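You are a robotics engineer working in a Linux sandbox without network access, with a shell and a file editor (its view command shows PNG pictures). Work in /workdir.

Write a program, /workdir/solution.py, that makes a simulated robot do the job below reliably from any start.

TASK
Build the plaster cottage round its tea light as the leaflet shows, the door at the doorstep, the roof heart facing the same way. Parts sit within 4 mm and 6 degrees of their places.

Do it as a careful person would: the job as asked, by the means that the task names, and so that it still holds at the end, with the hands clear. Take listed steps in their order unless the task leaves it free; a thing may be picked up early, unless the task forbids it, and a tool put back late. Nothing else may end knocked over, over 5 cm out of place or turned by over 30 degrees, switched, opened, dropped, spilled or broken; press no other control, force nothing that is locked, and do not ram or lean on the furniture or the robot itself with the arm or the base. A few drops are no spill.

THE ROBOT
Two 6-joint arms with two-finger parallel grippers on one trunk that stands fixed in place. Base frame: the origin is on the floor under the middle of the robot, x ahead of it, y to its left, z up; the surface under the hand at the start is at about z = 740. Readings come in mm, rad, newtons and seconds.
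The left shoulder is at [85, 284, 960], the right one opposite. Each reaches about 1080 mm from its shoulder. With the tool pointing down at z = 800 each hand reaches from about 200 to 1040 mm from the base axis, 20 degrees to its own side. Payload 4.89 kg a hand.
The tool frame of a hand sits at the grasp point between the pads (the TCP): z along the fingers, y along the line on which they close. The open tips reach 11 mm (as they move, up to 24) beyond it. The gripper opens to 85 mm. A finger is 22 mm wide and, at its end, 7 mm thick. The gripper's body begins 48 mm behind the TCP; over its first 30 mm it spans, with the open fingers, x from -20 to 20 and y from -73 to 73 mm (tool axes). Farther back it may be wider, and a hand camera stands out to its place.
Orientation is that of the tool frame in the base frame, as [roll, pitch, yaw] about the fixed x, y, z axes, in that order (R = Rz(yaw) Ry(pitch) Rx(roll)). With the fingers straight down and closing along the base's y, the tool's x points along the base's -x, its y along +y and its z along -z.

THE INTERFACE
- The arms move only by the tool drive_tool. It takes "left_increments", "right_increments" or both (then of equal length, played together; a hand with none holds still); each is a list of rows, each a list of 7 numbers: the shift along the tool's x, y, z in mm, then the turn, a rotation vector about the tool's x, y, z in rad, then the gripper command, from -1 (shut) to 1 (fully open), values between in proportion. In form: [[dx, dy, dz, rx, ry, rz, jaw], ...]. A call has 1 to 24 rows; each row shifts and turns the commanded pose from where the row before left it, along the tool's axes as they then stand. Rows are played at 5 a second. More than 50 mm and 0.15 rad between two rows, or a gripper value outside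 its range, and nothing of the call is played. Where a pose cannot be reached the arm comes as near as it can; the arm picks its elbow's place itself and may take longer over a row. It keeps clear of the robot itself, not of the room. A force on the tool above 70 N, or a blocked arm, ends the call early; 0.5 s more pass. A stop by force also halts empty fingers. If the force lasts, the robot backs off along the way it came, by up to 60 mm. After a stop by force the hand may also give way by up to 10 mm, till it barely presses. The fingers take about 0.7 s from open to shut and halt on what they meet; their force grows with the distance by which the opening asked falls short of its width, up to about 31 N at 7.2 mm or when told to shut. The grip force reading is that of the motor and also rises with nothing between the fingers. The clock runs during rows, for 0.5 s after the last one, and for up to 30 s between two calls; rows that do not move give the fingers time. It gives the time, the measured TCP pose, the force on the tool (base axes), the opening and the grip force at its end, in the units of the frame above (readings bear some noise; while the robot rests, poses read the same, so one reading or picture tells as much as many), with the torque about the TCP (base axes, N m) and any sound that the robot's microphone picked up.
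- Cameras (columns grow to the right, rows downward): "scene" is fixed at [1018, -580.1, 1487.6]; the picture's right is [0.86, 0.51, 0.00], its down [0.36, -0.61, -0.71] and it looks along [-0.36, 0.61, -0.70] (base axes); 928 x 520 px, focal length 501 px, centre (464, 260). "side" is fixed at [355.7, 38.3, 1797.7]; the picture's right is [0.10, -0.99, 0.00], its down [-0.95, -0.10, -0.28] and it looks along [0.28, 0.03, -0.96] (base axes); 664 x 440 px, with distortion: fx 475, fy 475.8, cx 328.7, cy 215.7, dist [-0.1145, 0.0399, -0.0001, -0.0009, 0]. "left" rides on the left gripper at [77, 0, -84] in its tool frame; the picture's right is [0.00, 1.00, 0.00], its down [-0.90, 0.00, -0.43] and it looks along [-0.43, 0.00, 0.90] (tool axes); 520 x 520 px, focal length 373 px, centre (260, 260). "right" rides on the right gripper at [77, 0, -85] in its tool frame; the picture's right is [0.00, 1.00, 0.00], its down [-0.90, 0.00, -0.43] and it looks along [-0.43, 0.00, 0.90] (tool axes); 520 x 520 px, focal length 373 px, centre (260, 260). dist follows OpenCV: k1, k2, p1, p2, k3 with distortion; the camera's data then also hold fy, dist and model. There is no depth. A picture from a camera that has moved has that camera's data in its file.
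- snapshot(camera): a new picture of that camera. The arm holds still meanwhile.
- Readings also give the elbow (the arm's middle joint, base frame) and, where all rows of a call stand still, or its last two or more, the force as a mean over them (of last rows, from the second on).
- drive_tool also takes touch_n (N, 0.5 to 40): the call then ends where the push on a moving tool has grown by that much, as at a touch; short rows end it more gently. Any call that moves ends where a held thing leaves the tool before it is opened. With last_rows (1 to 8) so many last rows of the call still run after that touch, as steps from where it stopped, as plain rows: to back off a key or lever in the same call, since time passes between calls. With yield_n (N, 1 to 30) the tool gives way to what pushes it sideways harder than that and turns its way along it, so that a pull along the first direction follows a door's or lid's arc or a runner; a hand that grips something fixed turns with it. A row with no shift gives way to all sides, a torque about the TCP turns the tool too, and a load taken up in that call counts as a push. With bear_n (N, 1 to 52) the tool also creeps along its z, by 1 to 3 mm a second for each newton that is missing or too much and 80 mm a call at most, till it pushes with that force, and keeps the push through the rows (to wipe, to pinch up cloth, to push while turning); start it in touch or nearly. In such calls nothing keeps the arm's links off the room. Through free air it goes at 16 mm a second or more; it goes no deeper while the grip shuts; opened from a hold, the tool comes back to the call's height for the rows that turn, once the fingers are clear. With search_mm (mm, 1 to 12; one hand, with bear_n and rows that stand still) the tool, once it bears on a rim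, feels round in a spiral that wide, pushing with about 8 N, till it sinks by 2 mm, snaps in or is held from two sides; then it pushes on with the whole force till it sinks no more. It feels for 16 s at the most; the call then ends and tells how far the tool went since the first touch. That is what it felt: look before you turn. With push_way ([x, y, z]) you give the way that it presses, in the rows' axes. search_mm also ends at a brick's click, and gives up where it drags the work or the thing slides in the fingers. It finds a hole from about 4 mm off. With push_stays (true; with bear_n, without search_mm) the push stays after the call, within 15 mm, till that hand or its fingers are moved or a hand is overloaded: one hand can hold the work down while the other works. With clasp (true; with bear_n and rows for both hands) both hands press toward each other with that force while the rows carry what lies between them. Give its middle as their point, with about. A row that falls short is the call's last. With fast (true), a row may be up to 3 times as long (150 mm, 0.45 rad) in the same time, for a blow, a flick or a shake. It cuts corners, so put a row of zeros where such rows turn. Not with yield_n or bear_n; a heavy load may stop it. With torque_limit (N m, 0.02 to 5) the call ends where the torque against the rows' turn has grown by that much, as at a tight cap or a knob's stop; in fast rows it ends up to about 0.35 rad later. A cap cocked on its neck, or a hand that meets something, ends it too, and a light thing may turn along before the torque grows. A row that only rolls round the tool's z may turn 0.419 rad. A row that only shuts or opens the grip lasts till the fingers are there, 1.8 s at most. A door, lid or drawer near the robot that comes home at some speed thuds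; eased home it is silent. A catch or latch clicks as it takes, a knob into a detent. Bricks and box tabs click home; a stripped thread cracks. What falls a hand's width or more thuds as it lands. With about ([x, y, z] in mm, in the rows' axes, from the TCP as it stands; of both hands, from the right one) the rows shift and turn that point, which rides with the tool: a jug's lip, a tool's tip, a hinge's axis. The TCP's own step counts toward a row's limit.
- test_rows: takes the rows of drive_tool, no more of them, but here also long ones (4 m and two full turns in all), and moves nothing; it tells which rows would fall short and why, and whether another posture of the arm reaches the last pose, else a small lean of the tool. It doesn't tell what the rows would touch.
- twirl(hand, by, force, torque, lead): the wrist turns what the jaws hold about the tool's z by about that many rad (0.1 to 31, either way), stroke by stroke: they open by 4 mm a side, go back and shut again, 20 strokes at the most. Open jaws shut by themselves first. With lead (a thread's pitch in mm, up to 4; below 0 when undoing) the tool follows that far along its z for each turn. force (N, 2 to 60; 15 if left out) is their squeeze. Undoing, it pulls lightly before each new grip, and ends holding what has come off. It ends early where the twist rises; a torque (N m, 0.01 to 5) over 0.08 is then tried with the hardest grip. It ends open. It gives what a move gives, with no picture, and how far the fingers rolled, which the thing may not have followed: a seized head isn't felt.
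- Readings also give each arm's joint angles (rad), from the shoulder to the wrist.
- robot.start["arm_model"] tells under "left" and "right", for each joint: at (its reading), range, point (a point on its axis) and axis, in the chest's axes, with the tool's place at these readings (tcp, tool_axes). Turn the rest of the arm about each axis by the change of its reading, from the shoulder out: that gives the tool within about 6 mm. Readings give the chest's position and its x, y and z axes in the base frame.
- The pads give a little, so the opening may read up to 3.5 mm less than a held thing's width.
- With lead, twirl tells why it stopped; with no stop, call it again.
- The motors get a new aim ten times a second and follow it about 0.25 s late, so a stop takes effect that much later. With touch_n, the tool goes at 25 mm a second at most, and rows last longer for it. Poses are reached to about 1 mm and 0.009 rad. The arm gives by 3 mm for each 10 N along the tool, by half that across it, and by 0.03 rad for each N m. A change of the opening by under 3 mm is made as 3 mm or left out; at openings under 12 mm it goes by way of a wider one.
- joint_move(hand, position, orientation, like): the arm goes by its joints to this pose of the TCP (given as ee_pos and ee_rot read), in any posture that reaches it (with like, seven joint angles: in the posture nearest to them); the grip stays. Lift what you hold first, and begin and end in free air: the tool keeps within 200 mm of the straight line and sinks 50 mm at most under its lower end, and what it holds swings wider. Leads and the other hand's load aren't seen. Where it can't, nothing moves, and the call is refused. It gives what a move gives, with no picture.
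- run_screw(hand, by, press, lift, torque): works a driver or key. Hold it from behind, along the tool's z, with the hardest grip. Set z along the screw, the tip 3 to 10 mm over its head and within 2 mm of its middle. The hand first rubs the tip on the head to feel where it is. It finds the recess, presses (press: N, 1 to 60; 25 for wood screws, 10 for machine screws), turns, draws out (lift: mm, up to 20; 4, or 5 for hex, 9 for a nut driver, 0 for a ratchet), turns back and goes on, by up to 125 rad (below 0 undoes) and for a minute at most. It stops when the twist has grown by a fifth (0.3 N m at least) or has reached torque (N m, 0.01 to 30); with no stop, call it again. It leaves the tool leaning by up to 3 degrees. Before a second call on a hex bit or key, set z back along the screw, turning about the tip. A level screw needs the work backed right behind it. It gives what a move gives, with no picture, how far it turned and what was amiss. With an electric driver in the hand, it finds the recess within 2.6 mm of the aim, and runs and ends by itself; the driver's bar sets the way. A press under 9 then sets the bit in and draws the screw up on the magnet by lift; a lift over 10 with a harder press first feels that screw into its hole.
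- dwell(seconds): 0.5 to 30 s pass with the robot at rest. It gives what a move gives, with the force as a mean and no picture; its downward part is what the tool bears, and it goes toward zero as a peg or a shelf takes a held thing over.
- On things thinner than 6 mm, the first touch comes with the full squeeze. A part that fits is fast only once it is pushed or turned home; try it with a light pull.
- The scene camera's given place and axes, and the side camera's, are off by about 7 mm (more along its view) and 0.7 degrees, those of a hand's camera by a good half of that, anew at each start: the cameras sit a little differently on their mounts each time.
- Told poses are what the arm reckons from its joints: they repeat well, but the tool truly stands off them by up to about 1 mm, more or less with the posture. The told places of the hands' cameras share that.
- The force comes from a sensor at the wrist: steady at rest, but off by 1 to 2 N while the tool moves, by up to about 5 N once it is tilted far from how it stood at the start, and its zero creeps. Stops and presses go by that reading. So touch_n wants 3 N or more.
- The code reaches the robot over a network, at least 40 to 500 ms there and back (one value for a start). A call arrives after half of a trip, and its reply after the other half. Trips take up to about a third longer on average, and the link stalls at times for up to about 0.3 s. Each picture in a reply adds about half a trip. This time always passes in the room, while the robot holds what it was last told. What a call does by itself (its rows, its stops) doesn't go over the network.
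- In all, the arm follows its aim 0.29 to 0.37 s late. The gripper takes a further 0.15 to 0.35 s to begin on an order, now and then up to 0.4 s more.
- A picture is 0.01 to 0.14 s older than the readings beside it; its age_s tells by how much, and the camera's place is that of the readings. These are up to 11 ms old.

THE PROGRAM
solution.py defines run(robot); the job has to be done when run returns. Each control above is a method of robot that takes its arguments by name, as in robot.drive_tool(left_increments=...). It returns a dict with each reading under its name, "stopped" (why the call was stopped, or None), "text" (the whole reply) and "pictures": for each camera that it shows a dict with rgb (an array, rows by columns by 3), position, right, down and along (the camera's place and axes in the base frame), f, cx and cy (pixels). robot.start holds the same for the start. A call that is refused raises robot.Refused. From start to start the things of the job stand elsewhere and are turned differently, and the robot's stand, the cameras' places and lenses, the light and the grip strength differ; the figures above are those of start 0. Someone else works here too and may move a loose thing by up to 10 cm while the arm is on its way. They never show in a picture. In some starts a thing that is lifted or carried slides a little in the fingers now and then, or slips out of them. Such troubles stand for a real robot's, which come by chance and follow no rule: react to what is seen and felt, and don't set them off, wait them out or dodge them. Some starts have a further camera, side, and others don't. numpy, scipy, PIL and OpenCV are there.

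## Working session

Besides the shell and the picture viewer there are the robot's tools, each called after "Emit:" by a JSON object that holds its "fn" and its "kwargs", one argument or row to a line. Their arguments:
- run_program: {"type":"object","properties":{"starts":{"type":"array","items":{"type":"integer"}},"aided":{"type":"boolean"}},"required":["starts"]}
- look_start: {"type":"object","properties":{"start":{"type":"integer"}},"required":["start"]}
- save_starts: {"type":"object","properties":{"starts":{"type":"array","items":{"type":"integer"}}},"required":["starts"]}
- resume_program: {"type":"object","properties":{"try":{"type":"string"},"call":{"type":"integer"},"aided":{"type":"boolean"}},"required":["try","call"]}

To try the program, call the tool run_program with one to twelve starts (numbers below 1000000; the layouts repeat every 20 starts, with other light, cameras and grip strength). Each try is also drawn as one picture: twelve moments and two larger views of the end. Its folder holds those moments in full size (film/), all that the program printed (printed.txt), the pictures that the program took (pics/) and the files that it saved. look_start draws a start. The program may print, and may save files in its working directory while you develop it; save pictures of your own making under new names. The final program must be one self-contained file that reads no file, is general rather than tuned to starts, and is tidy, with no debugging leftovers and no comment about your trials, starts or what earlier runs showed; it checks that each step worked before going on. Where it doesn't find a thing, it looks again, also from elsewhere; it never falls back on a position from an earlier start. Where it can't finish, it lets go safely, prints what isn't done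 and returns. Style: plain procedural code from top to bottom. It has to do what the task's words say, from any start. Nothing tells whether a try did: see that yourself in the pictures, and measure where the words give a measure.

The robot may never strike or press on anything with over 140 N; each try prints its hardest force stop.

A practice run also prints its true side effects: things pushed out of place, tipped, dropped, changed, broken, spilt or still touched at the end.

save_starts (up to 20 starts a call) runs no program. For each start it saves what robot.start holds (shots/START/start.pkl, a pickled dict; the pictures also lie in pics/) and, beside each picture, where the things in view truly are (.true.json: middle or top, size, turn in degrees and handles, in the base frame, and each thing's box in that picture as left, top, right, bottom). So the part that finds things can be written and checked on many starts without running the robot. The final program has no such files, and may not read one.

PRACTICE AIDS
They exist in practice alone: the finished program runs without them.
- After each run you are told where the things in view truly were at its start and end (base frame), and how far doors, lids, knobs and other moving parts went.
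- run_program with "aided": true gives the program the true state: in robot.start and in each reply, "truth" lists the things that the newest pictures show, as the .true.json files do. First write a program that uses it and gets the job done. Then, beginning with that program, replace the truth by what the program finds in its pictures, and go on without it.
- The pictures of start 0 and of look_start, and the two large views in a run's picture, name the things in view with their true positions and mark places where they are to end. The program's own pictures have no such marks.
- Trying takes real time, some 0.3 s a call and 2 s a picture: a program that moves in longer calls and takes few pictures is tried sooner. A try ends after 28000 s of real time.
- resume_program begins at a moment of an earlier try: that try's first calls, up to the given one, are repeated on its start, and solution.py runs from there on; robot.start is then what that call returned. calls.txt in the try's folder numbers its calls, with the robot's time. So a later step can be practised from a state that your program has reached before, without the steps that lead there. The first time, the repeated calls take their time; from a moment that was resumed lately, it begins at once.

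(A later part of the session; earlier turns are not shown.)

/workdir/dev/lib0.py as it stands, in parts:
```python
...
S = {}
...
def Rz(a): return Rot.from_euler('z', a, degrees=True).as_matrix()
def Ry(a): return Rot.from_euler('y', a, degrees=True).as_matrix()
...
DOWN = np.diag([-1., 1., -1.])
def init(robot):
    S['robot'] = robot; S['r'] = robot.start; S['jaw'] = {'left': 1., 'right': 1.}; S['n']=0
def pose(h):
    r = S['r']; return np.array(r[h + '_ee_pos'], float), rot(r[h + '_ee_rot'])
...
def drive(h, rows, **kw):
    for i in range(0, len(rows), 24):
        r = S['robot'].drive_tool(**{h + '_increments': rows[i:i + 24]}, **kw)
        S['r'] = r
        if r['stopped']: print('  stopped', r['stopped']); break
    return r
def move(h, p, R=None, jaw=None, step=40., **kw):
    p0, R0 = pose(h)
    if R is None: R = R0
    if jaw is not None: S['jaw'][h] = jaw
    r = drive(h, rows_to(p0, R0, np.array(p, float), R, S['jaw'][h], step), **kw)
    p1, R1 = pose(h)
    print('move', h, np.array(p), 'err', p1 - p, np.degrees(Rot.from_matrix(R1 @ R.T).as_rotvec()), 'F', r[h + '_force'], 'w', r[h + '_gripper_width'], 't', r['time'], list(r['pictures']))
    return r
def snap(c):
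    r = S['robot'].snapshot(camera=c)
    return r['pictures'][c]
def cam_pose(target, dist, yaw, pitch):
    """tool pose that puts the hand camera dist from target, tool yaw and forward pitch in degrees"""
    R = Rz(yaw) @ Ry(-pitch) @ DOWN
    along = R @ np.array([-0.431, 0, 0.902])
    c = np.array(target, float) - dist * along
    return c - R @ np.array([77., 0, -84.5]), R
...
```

View /workdir/dev/m.png

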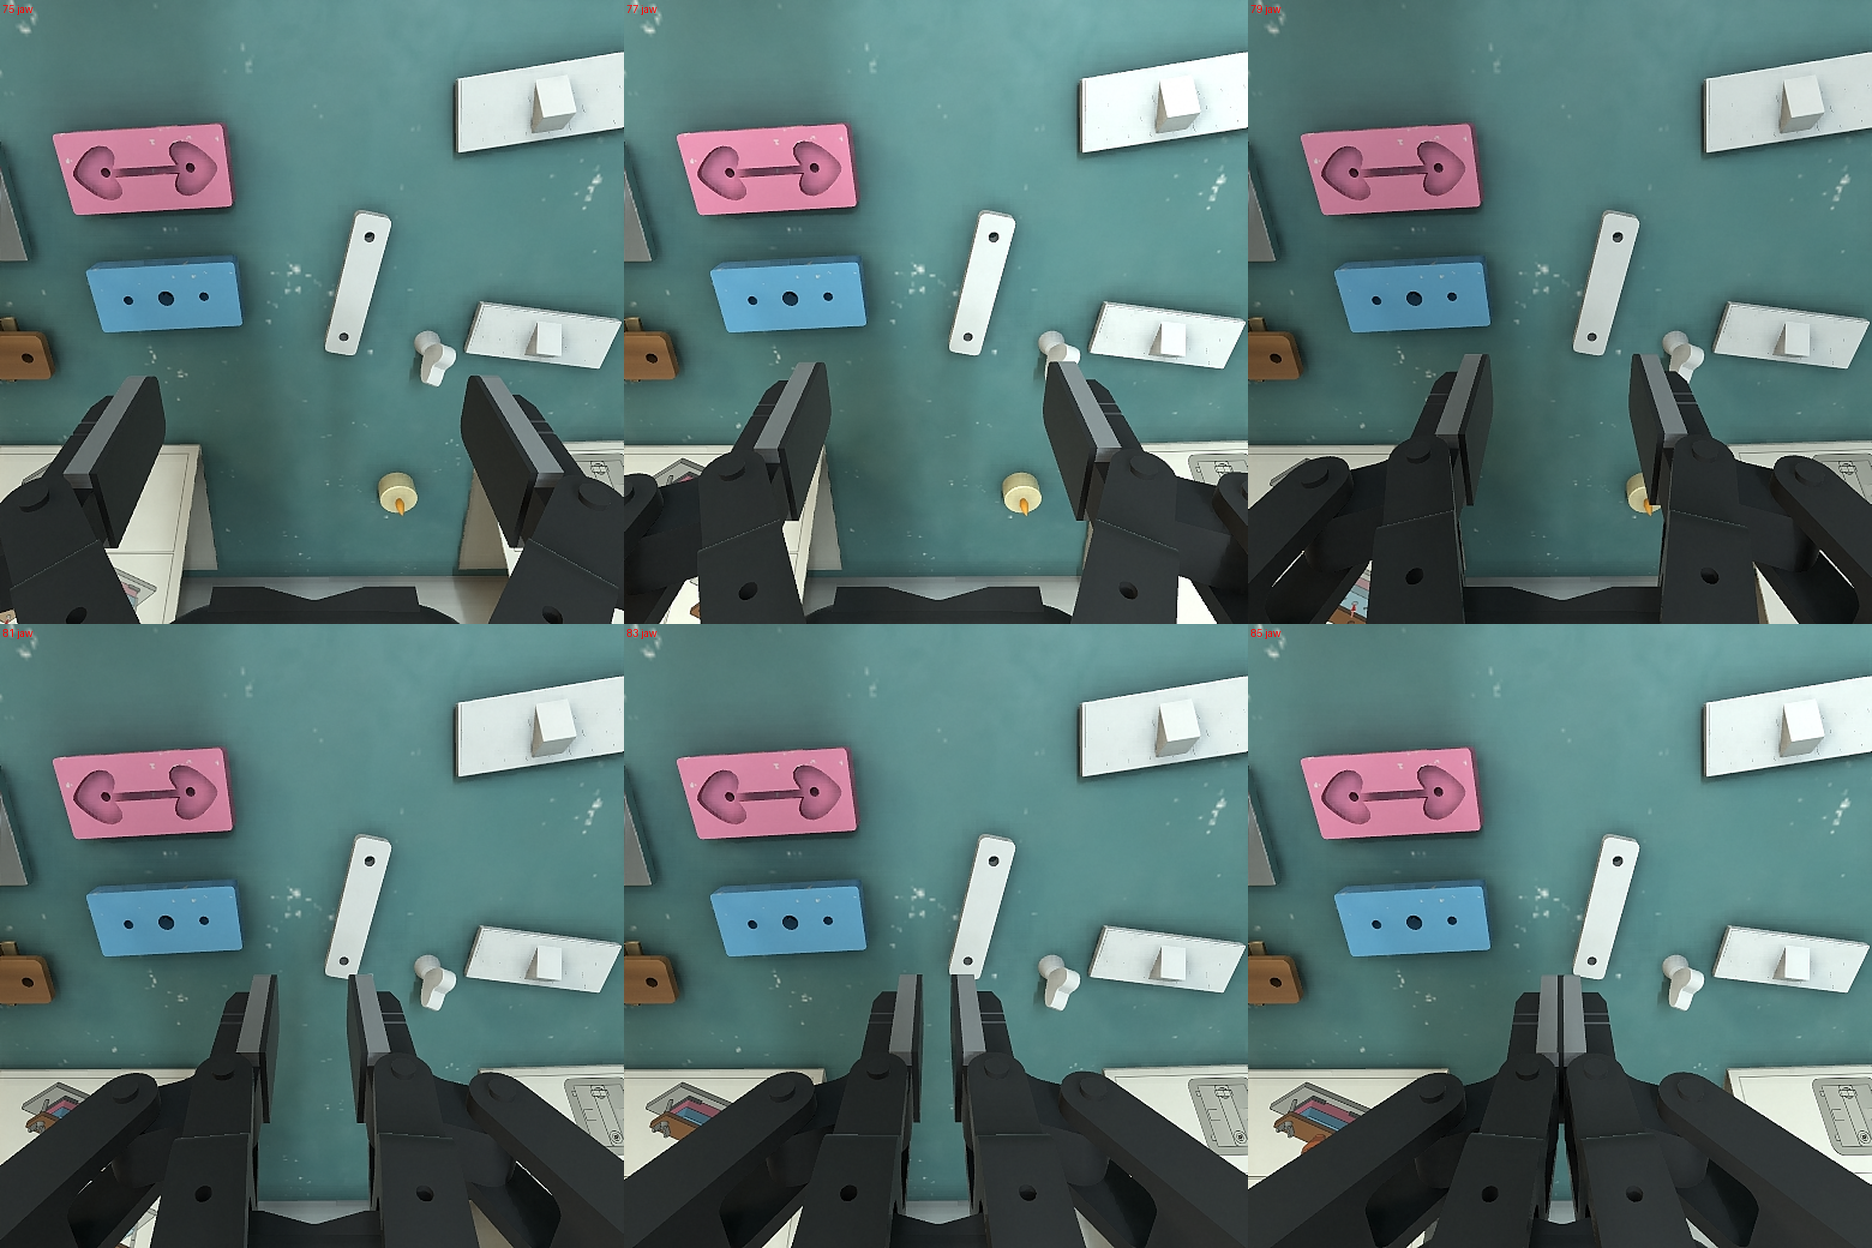

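View /workdir/dev/m2.png

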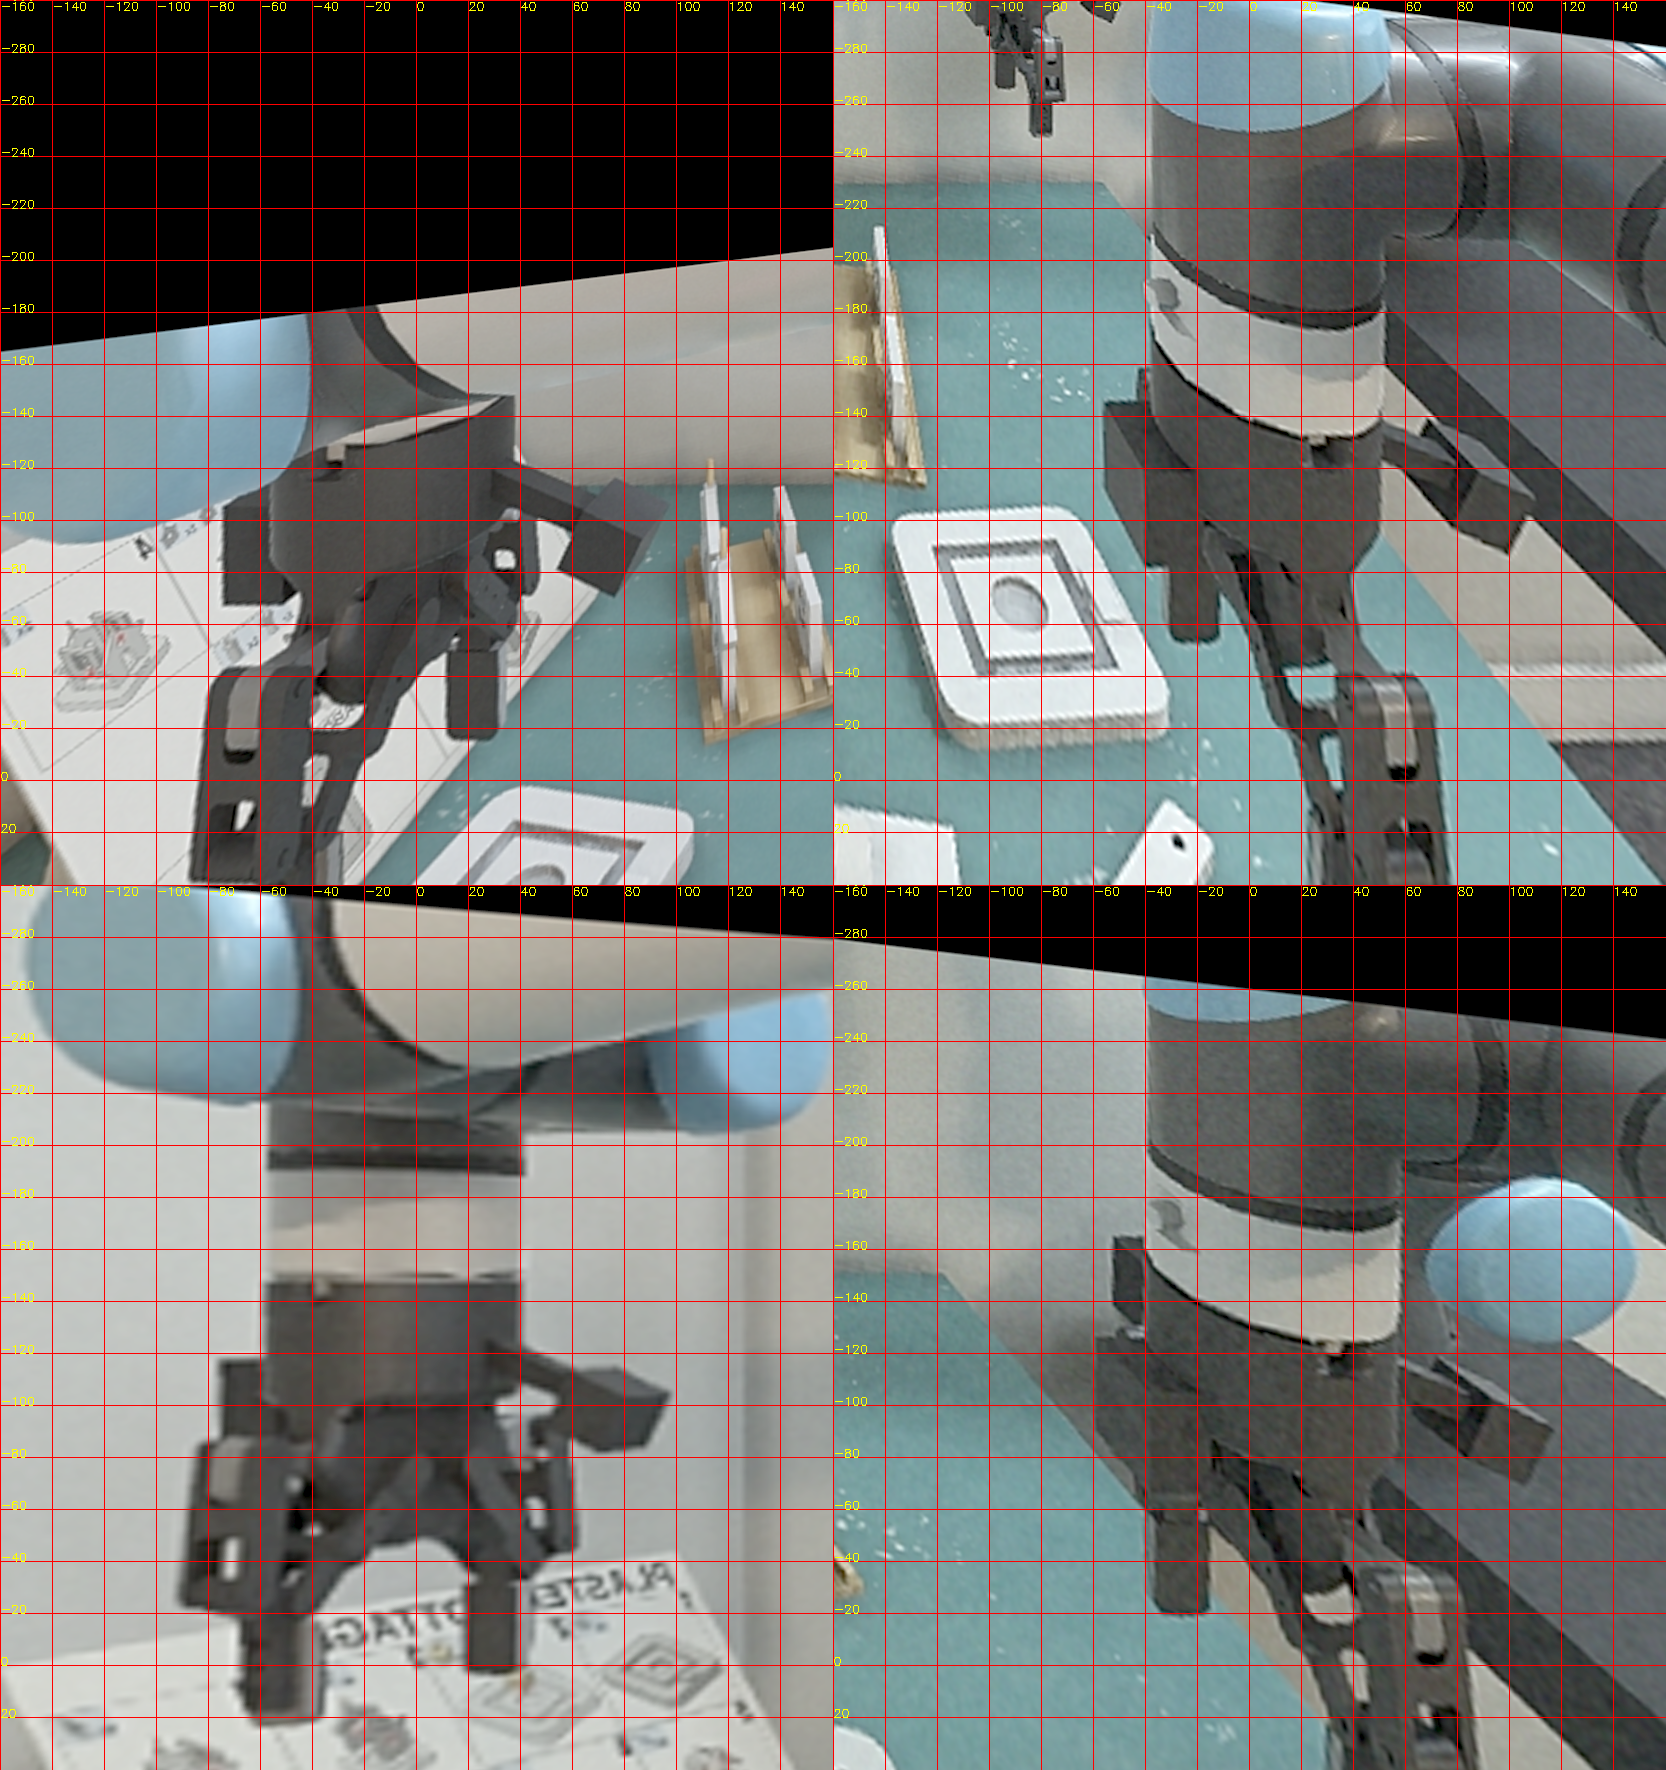

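```bash
cd /workdir; cat > dev/e4.py <<'E'
def run(robot):
    init(robot)
    T = robot.start['truth']
    def th(name, i=0): return [t for t in T if t['name'] == name][i]
    log = []
    def shot(h, tag):
        r = robot.dwell(seconds=0.5); S['r'] = r
        pic = snap(h)
        log.append(dict(tag=tag, hand=h, pic=pic, r={k: v for k, v in r.items() if k not in ('pictures', 'text')}))
    def jaw(h, w):
        S['jaw'][h] = j = w / 42.5 - 1
        r = drive(h, [[0, 0, 0, 0, 0, 0, j]] * 2); print('jaw', w, r[h + '_gripper_width'], r[h + '_finger_force'])
    def tip(w): return 11 + np.sqrt(57.15 ** 2 - (w / 2 - 5) ** 2) - 43.5
    h = 'right'
    for w in (85, 55, 38, 22, 10):
        jaw(h, w)
        move(h, [440, -230, 740 + tip(w) + 4], DOWN)
        for k in range(7):
            r = drive(h, [[0, 0, 1, 0, 0, 0, S['jaw'][h]]] + [[0, 0, 0, 0, 0, 0, S['jaw'][h]]] * 2)
            print('  touch', w, r[h + '_ee_pos'], r[h + '_force'])
            if r[h + '_force'][2] > 6: break
        move(h, [440, -230, 790], DOWN)
    pl, Rl = cam_pose([600, 0, 985], 210, -90, 55)
    move('left', [600, 330, 1050], Rz(-90) @ DOWN)
    for name, w, ztip, dx, dyaw in (('cottage roof slab', 22, 13.5, 3, 0), ('cottage roof heart', 12, 26, 0, 0), ('cottage chimney', 24, 18, 0, 180), ('battery tea light', 38, 10, 0, 161), ('cottage ridge beam', 28, 2, 0, 90)):
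        t = th(name); c = np.array(t['centre'], float); R = Rz(t['yaw'] + dyaw) @ DOWN
        c += Rz(t['yaw']) @ [dx, 0, 0]; c[2] = 740 + ztip + tip(w)
        move(h, [*pose(h)[0][:2], 900], None)
        jaw(h, w + 16)
        move(h, [c[0], c[1], 860], R)
        shot(h, name + ' pre')
        move(h, c, R, step=15)
        jaw(h, 0); shot(h, name + ' grip')
        move(h, [c[0], c[1], 860], R, step=15); shot(h, name + ' up')
        move(h, [600, 0, 1010], DOWN, step=25)
        move('left', pl, Rl); shot('left', name + ' side')
        move(h, [600, 0, 1010], Rz(90) @ DOWN, step=25); shot('left', name + ' side2')
        move(h, [600, -20, 1000], Rz(90) @ Ry(-45) @ DOWN, step=25); shot('left', name + ' under45')
        move(h, [600, -30, 990], Rz(90) @ Ry(-80) @ DOWN, step=25); shot('left', name + ' under80'); shot(h, name + ' tilted')
        move(h, [600, 0, 1010], Rz(90) @ DOWN, step=25)
        move('left', [600, 330, 1050], Rz(-90) @ DOWN)
        move(h, [c[0], c[1], 860], R, step=25)
        move(h, c + [0, 0, 3], R, step=15); move(h, c, R, step=2)
        jaw(h, w + 16)
    move(h, [*pose(h)[0][:2], 900], None)
    jaw(h, 30)
    move(h, [600, -80, 1060], DOWN)
    p, R = cam_pose([600, -80, 1140], 400, -90, 65); move('left', p, R); shot('left', 'gripper')
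    move(h, [600, -80, 1060], Rz(90) @ DOWN); shot('left', 'gripper')
    move(h, [600, -80, 1060], Rz(-90) @ DOWN); shot('left', 'gripper')
    move(h, [550, -350, 1060], DOWN)
    h = 'left'
    move(h, [600, 300, 1050], DOWN)
    t = th('cottage door wall'); c = np.array(t['centre'], float); R = Rz(t['yaw']) @ DOWN
    c[2] = 748 + 66 + 24
    jaw(h, 26); move(h, c + [0, 0, 75], R); shot(h, 'gable pre'); move(h, c, R, step=15); jaw(h, 0); shot(h, 'gable grip')
    move(h, c + [0, 0, 90], R, step=15); shot(h, 'gable up')
    move(h, [600, 60, 1040], DOWN, step=25)
    p, Rr = cam_pose([600, 60, 985], 230, 90, 60); move('right', p, Rr); shot('right', 'gable face')
    move(h, [600, 60, 1040], Rz(-90) @ DOWN, step=25); shot('right', 'gable edge')
    move(h, [600, 60, 1040], Rz(-160) @ DOWN, step=25); shot('right', 'gable back')
    move('right', [550, -350, 1060], DOWN)
    move(h, [600, 60, 1040], R, step=25)
    move(h, [542, 93, 880], R, step=25); shot(h, 'gable hover')
    move(h, c + [0, 0, 90], R, step=25)
    move(h, c + [0, 0, 14], R, step=15); move(h, c, R, step=2, touch_n=4)
    jaw(h, 26); move(h, c + [0, 0, 90], R)
    pickle.dump(log, open('views.pkl', 'wb'))
E
cat dev/lib0.py dev/e4.py > solution.py
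```

```text
(no output)
```

Emit:
{"fn": "run_program", "kwargs": {
  "starts": [7],
  "aided": true
}}

```text
start 7: the program ran to its end; ended at 425 s after 259 calls; force stops 0; side effects: none; picture: runs/005_start7/film.png
truly, at the start (base frame, mm): cottage base middle [542.0, 93.0, 752.0], turned -90.0 degrees; battery tea light middle [896.0, -160.0, 759.0], turned -161.0 degrees; cottage heart wall middle [636.0, 389.0, 810.0], turned -80.0 degrees; cottage door wall middle [658.0, 259.0, 810.0], turned -80.0 degrees; cottage side wall middle [567.0, 377.0, 780.0], turned -80.0 degrees; cottage side wall middle [589.0, 247.0, 780.0], turned -80.0 degrees; cottage roof slab middle [526.0, -85.0, 754.0], turned 8.0 degrees; cottage roof slab middle [711.0, -49.0, 754.0], turned -8.0 degrees; cottage ridge beam middle [664.0, -213.0, 746.0], turned -101.0 degrees; cottage chimney middle [668.0, 101.0, 756.0], turned 178.0 degrees; cottage roof heart middle [721.0, -146.0, 764.0], turned -22.0 degrees; wall rack middle [612.0, 318.0, 749.0], turned -80.0 degrees; cottage leaflet middle [927.0, 132.0, 873.0], turned -88.0 degrees; pink mould half middle [569.0, -367.0, 750.0], turned -87.0 degrees; blue mould half middle [669.0, -367.0, 749.0], turned -87.0 degrees
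truly, at the end (base frame, mm): cottage base middle [542.0, 93.0, 752.0], turned -90.0 degrees; battery tea light middle [896.0, -159.0, 759.0], turned -162.0 degrees; cottage heart wall middle [636.0, 389.0, 810.0], turned -80.0 degrees; cottage door wall middle [658.0, 258.0, 810.0], turned -80.0 degrees; cottage side wall middle [567.0, 377.0, 780.0], turned -80.0 degrees; cottage side wall middle [589.0, 247.0, 780.0], turned -80.0 degrees; cottage roof slab middle [527.0, -85.0, 754.0], turned 8.0 degrees; cottage roof slab middle [711.0, -49.0, 754.0], turned -8.0 degrees; cottage ridge beam middle [664.0, -212.0, 746.0], turned -101.0 degrees; cottage chimney middle [667.0, 107.0, 756.0], turned 178.0 degrees; cottage roof heart middle [721.0, -145.0, 764.0], turned -22.0 degrees; wall rack middle [612.0, 318.0, 749.0], turned -80.0 degrees; cottage leaflet middle [927.0, 132.0, 873.0], turned -88.0 degrees; pink mould half middle [569.0, -367.0, 750.0], turned -87.0 degrees; blue mould half middle [669.0, -367.0, 749.0], turned -87.0 degrees; clamp base middle [594.0, -573.0, 774.0], turned -90.0 degrees
 0.46] [-0.09  0.02 -0.32] F [-0.6, 0.4, -0.9] w 28.1 t 336.3 []
move right [ 664.   -213.    765.94] err [0.1  0.3  0.16] [-0.09  0.02  0.19] F [0.1, 0.4, -0.9] w 28.1 t 337.6 []
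jaw 44 44.0 0.0
move right [ 664.1 -212.6  900. ] err [-0.3 -1.2  0.2] [-0.    0.   -0.11] F [-0.5, 0.2, -1.1] w 44.0 t 341.2 []
jaw 30 30.0 0.1
move right [ 600  -80 1060] err [-1.1 -0.6 -0.7] [ 0.03 -0.29 -0.03] F [0.0, -0.1, -0.8] w 30.0 t 345.1 []
move left [ 600.    210.73 1170.31] err [ 0.3  -0.33 -0.31] [ 0.48 -0.04 -0.02] F [-0.6, 1.7, 5.9] w 85.2 t 347.9 []
move right [ 600  -80 1060] err [ 0.6  0.6 -0.3] [ 0.17  0.09 -0.18] F [-0.1, 0.4, -0.8] w 30.0 t 352.9 []
move right [ 600  -80 1060] err [ 0.3  0.7 -0.3] [ 0.11 -0.09  0.18] F [0.4, -0.3, -0.6] w 30.0 t 360.1 []
move right [ 550 -350 1060] err [-0.9  0.   1.1] [-0.09  0.   -0.32] F [0.1, 0.3, -0.6] w 30.0 t 365.1 []
move left [ 600  300 1050] err [-0.4 -0.7  0.1] [-0.32 -0.11  0.03] F [-0.2, 0.0, 0.3] w 85.2 t 368.8 []
jaw 26 26.0 0.1
move left [658. 259. 913.] err [ 0.8  0.9 -0.2] [0.15 0.12 0.1 ] F [-0.9, -0.1, 0.2] w 26.0 t 373.9 []
move left [658. 259. 838.] err [ 0.1 -0.2 -0.2] [ 0.34 -0.27 -0.31] F [-0.6, -0.2, 0.1] w 26.0 t 377.5 []
jaw 0 10.0 42.9
move left [658. 259. 928.] err [0.2 0.5 0.3] [-0.29 -0.02  0.21] F [-0.4, -0.3, -1.6] w 10.0 t 383.5 []
move left [ 600   60 1040] err [-0.6  0.2 -0.5] [-0.21  0.11 -0.21] F [-0.6, -0.2, -1.1] w 10.0 t 388.1 []
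move right [ 600.    -57.55 1027.31] err [-0.7   0.55  0.59] [0.16 0.19 0.03] F [-3.0, -0.5, -2.0] w 30.0 t 391.9 []
move left [ 600   60 1040] err [ 0.1 -0.7 -0.3] [0.17 0.09 0.36] F [-0.7, -0.4, -1.2] w 10.0 t 397.1 []
move left [ 600   60 1040] err [-0.2  0.1 -0.5] [ 0.23 -0.04 -0.  ] F [-1.3, -0.3, -1.1] w 10.0 t 401.5 []
move right [ 550 -350 1060] err [0.9 0.2 1. ] [-0.02 -0.29  0.38] F [-0.2, 1.1, -0.5] w 30.0 t 406.9 []
move left [ 600   60 1040] err [0.  0.2 0.1] [-0.17 -0.05 -0.31] F [-0.3, -0.4, -0.6] w 10.0 t 409.9 []
move left [542  93 880] err [-0.5  0.2  0.4] [-0.3   0.04  0.1 ] F [0.0, -0.7, -1.0] w 10.0 t 412.3 []
move left [658. 259. 928.] err [0.1 0.7 0.8] [0.21 0.13 0.1 ] F [-0.4, -0.5, -1.2] w 10.0 t 416.7 []
move left [658. 259. 852.] err [ 0.6 -0.2  0.2] [ 0.23 -0.29  0.1 ] F [-0.2, -0.8, -1.0] w 10.0 t 418.9 []
move left [658. 259. 838.] err [ 0.  -0.4  0.2] [-0.09  0.19 -0.31] F [0.2, 0.2, 0.5] w 10.0 t 421.4 []
jaw 26 25.6 0.0
move left [658. 259. 928.] err [-0.4  0.7 -0.1] [-0.1  -0.11 -0.02] F [-0.7, -0.3, -0.7] w 25.6 t 424.7 []
```

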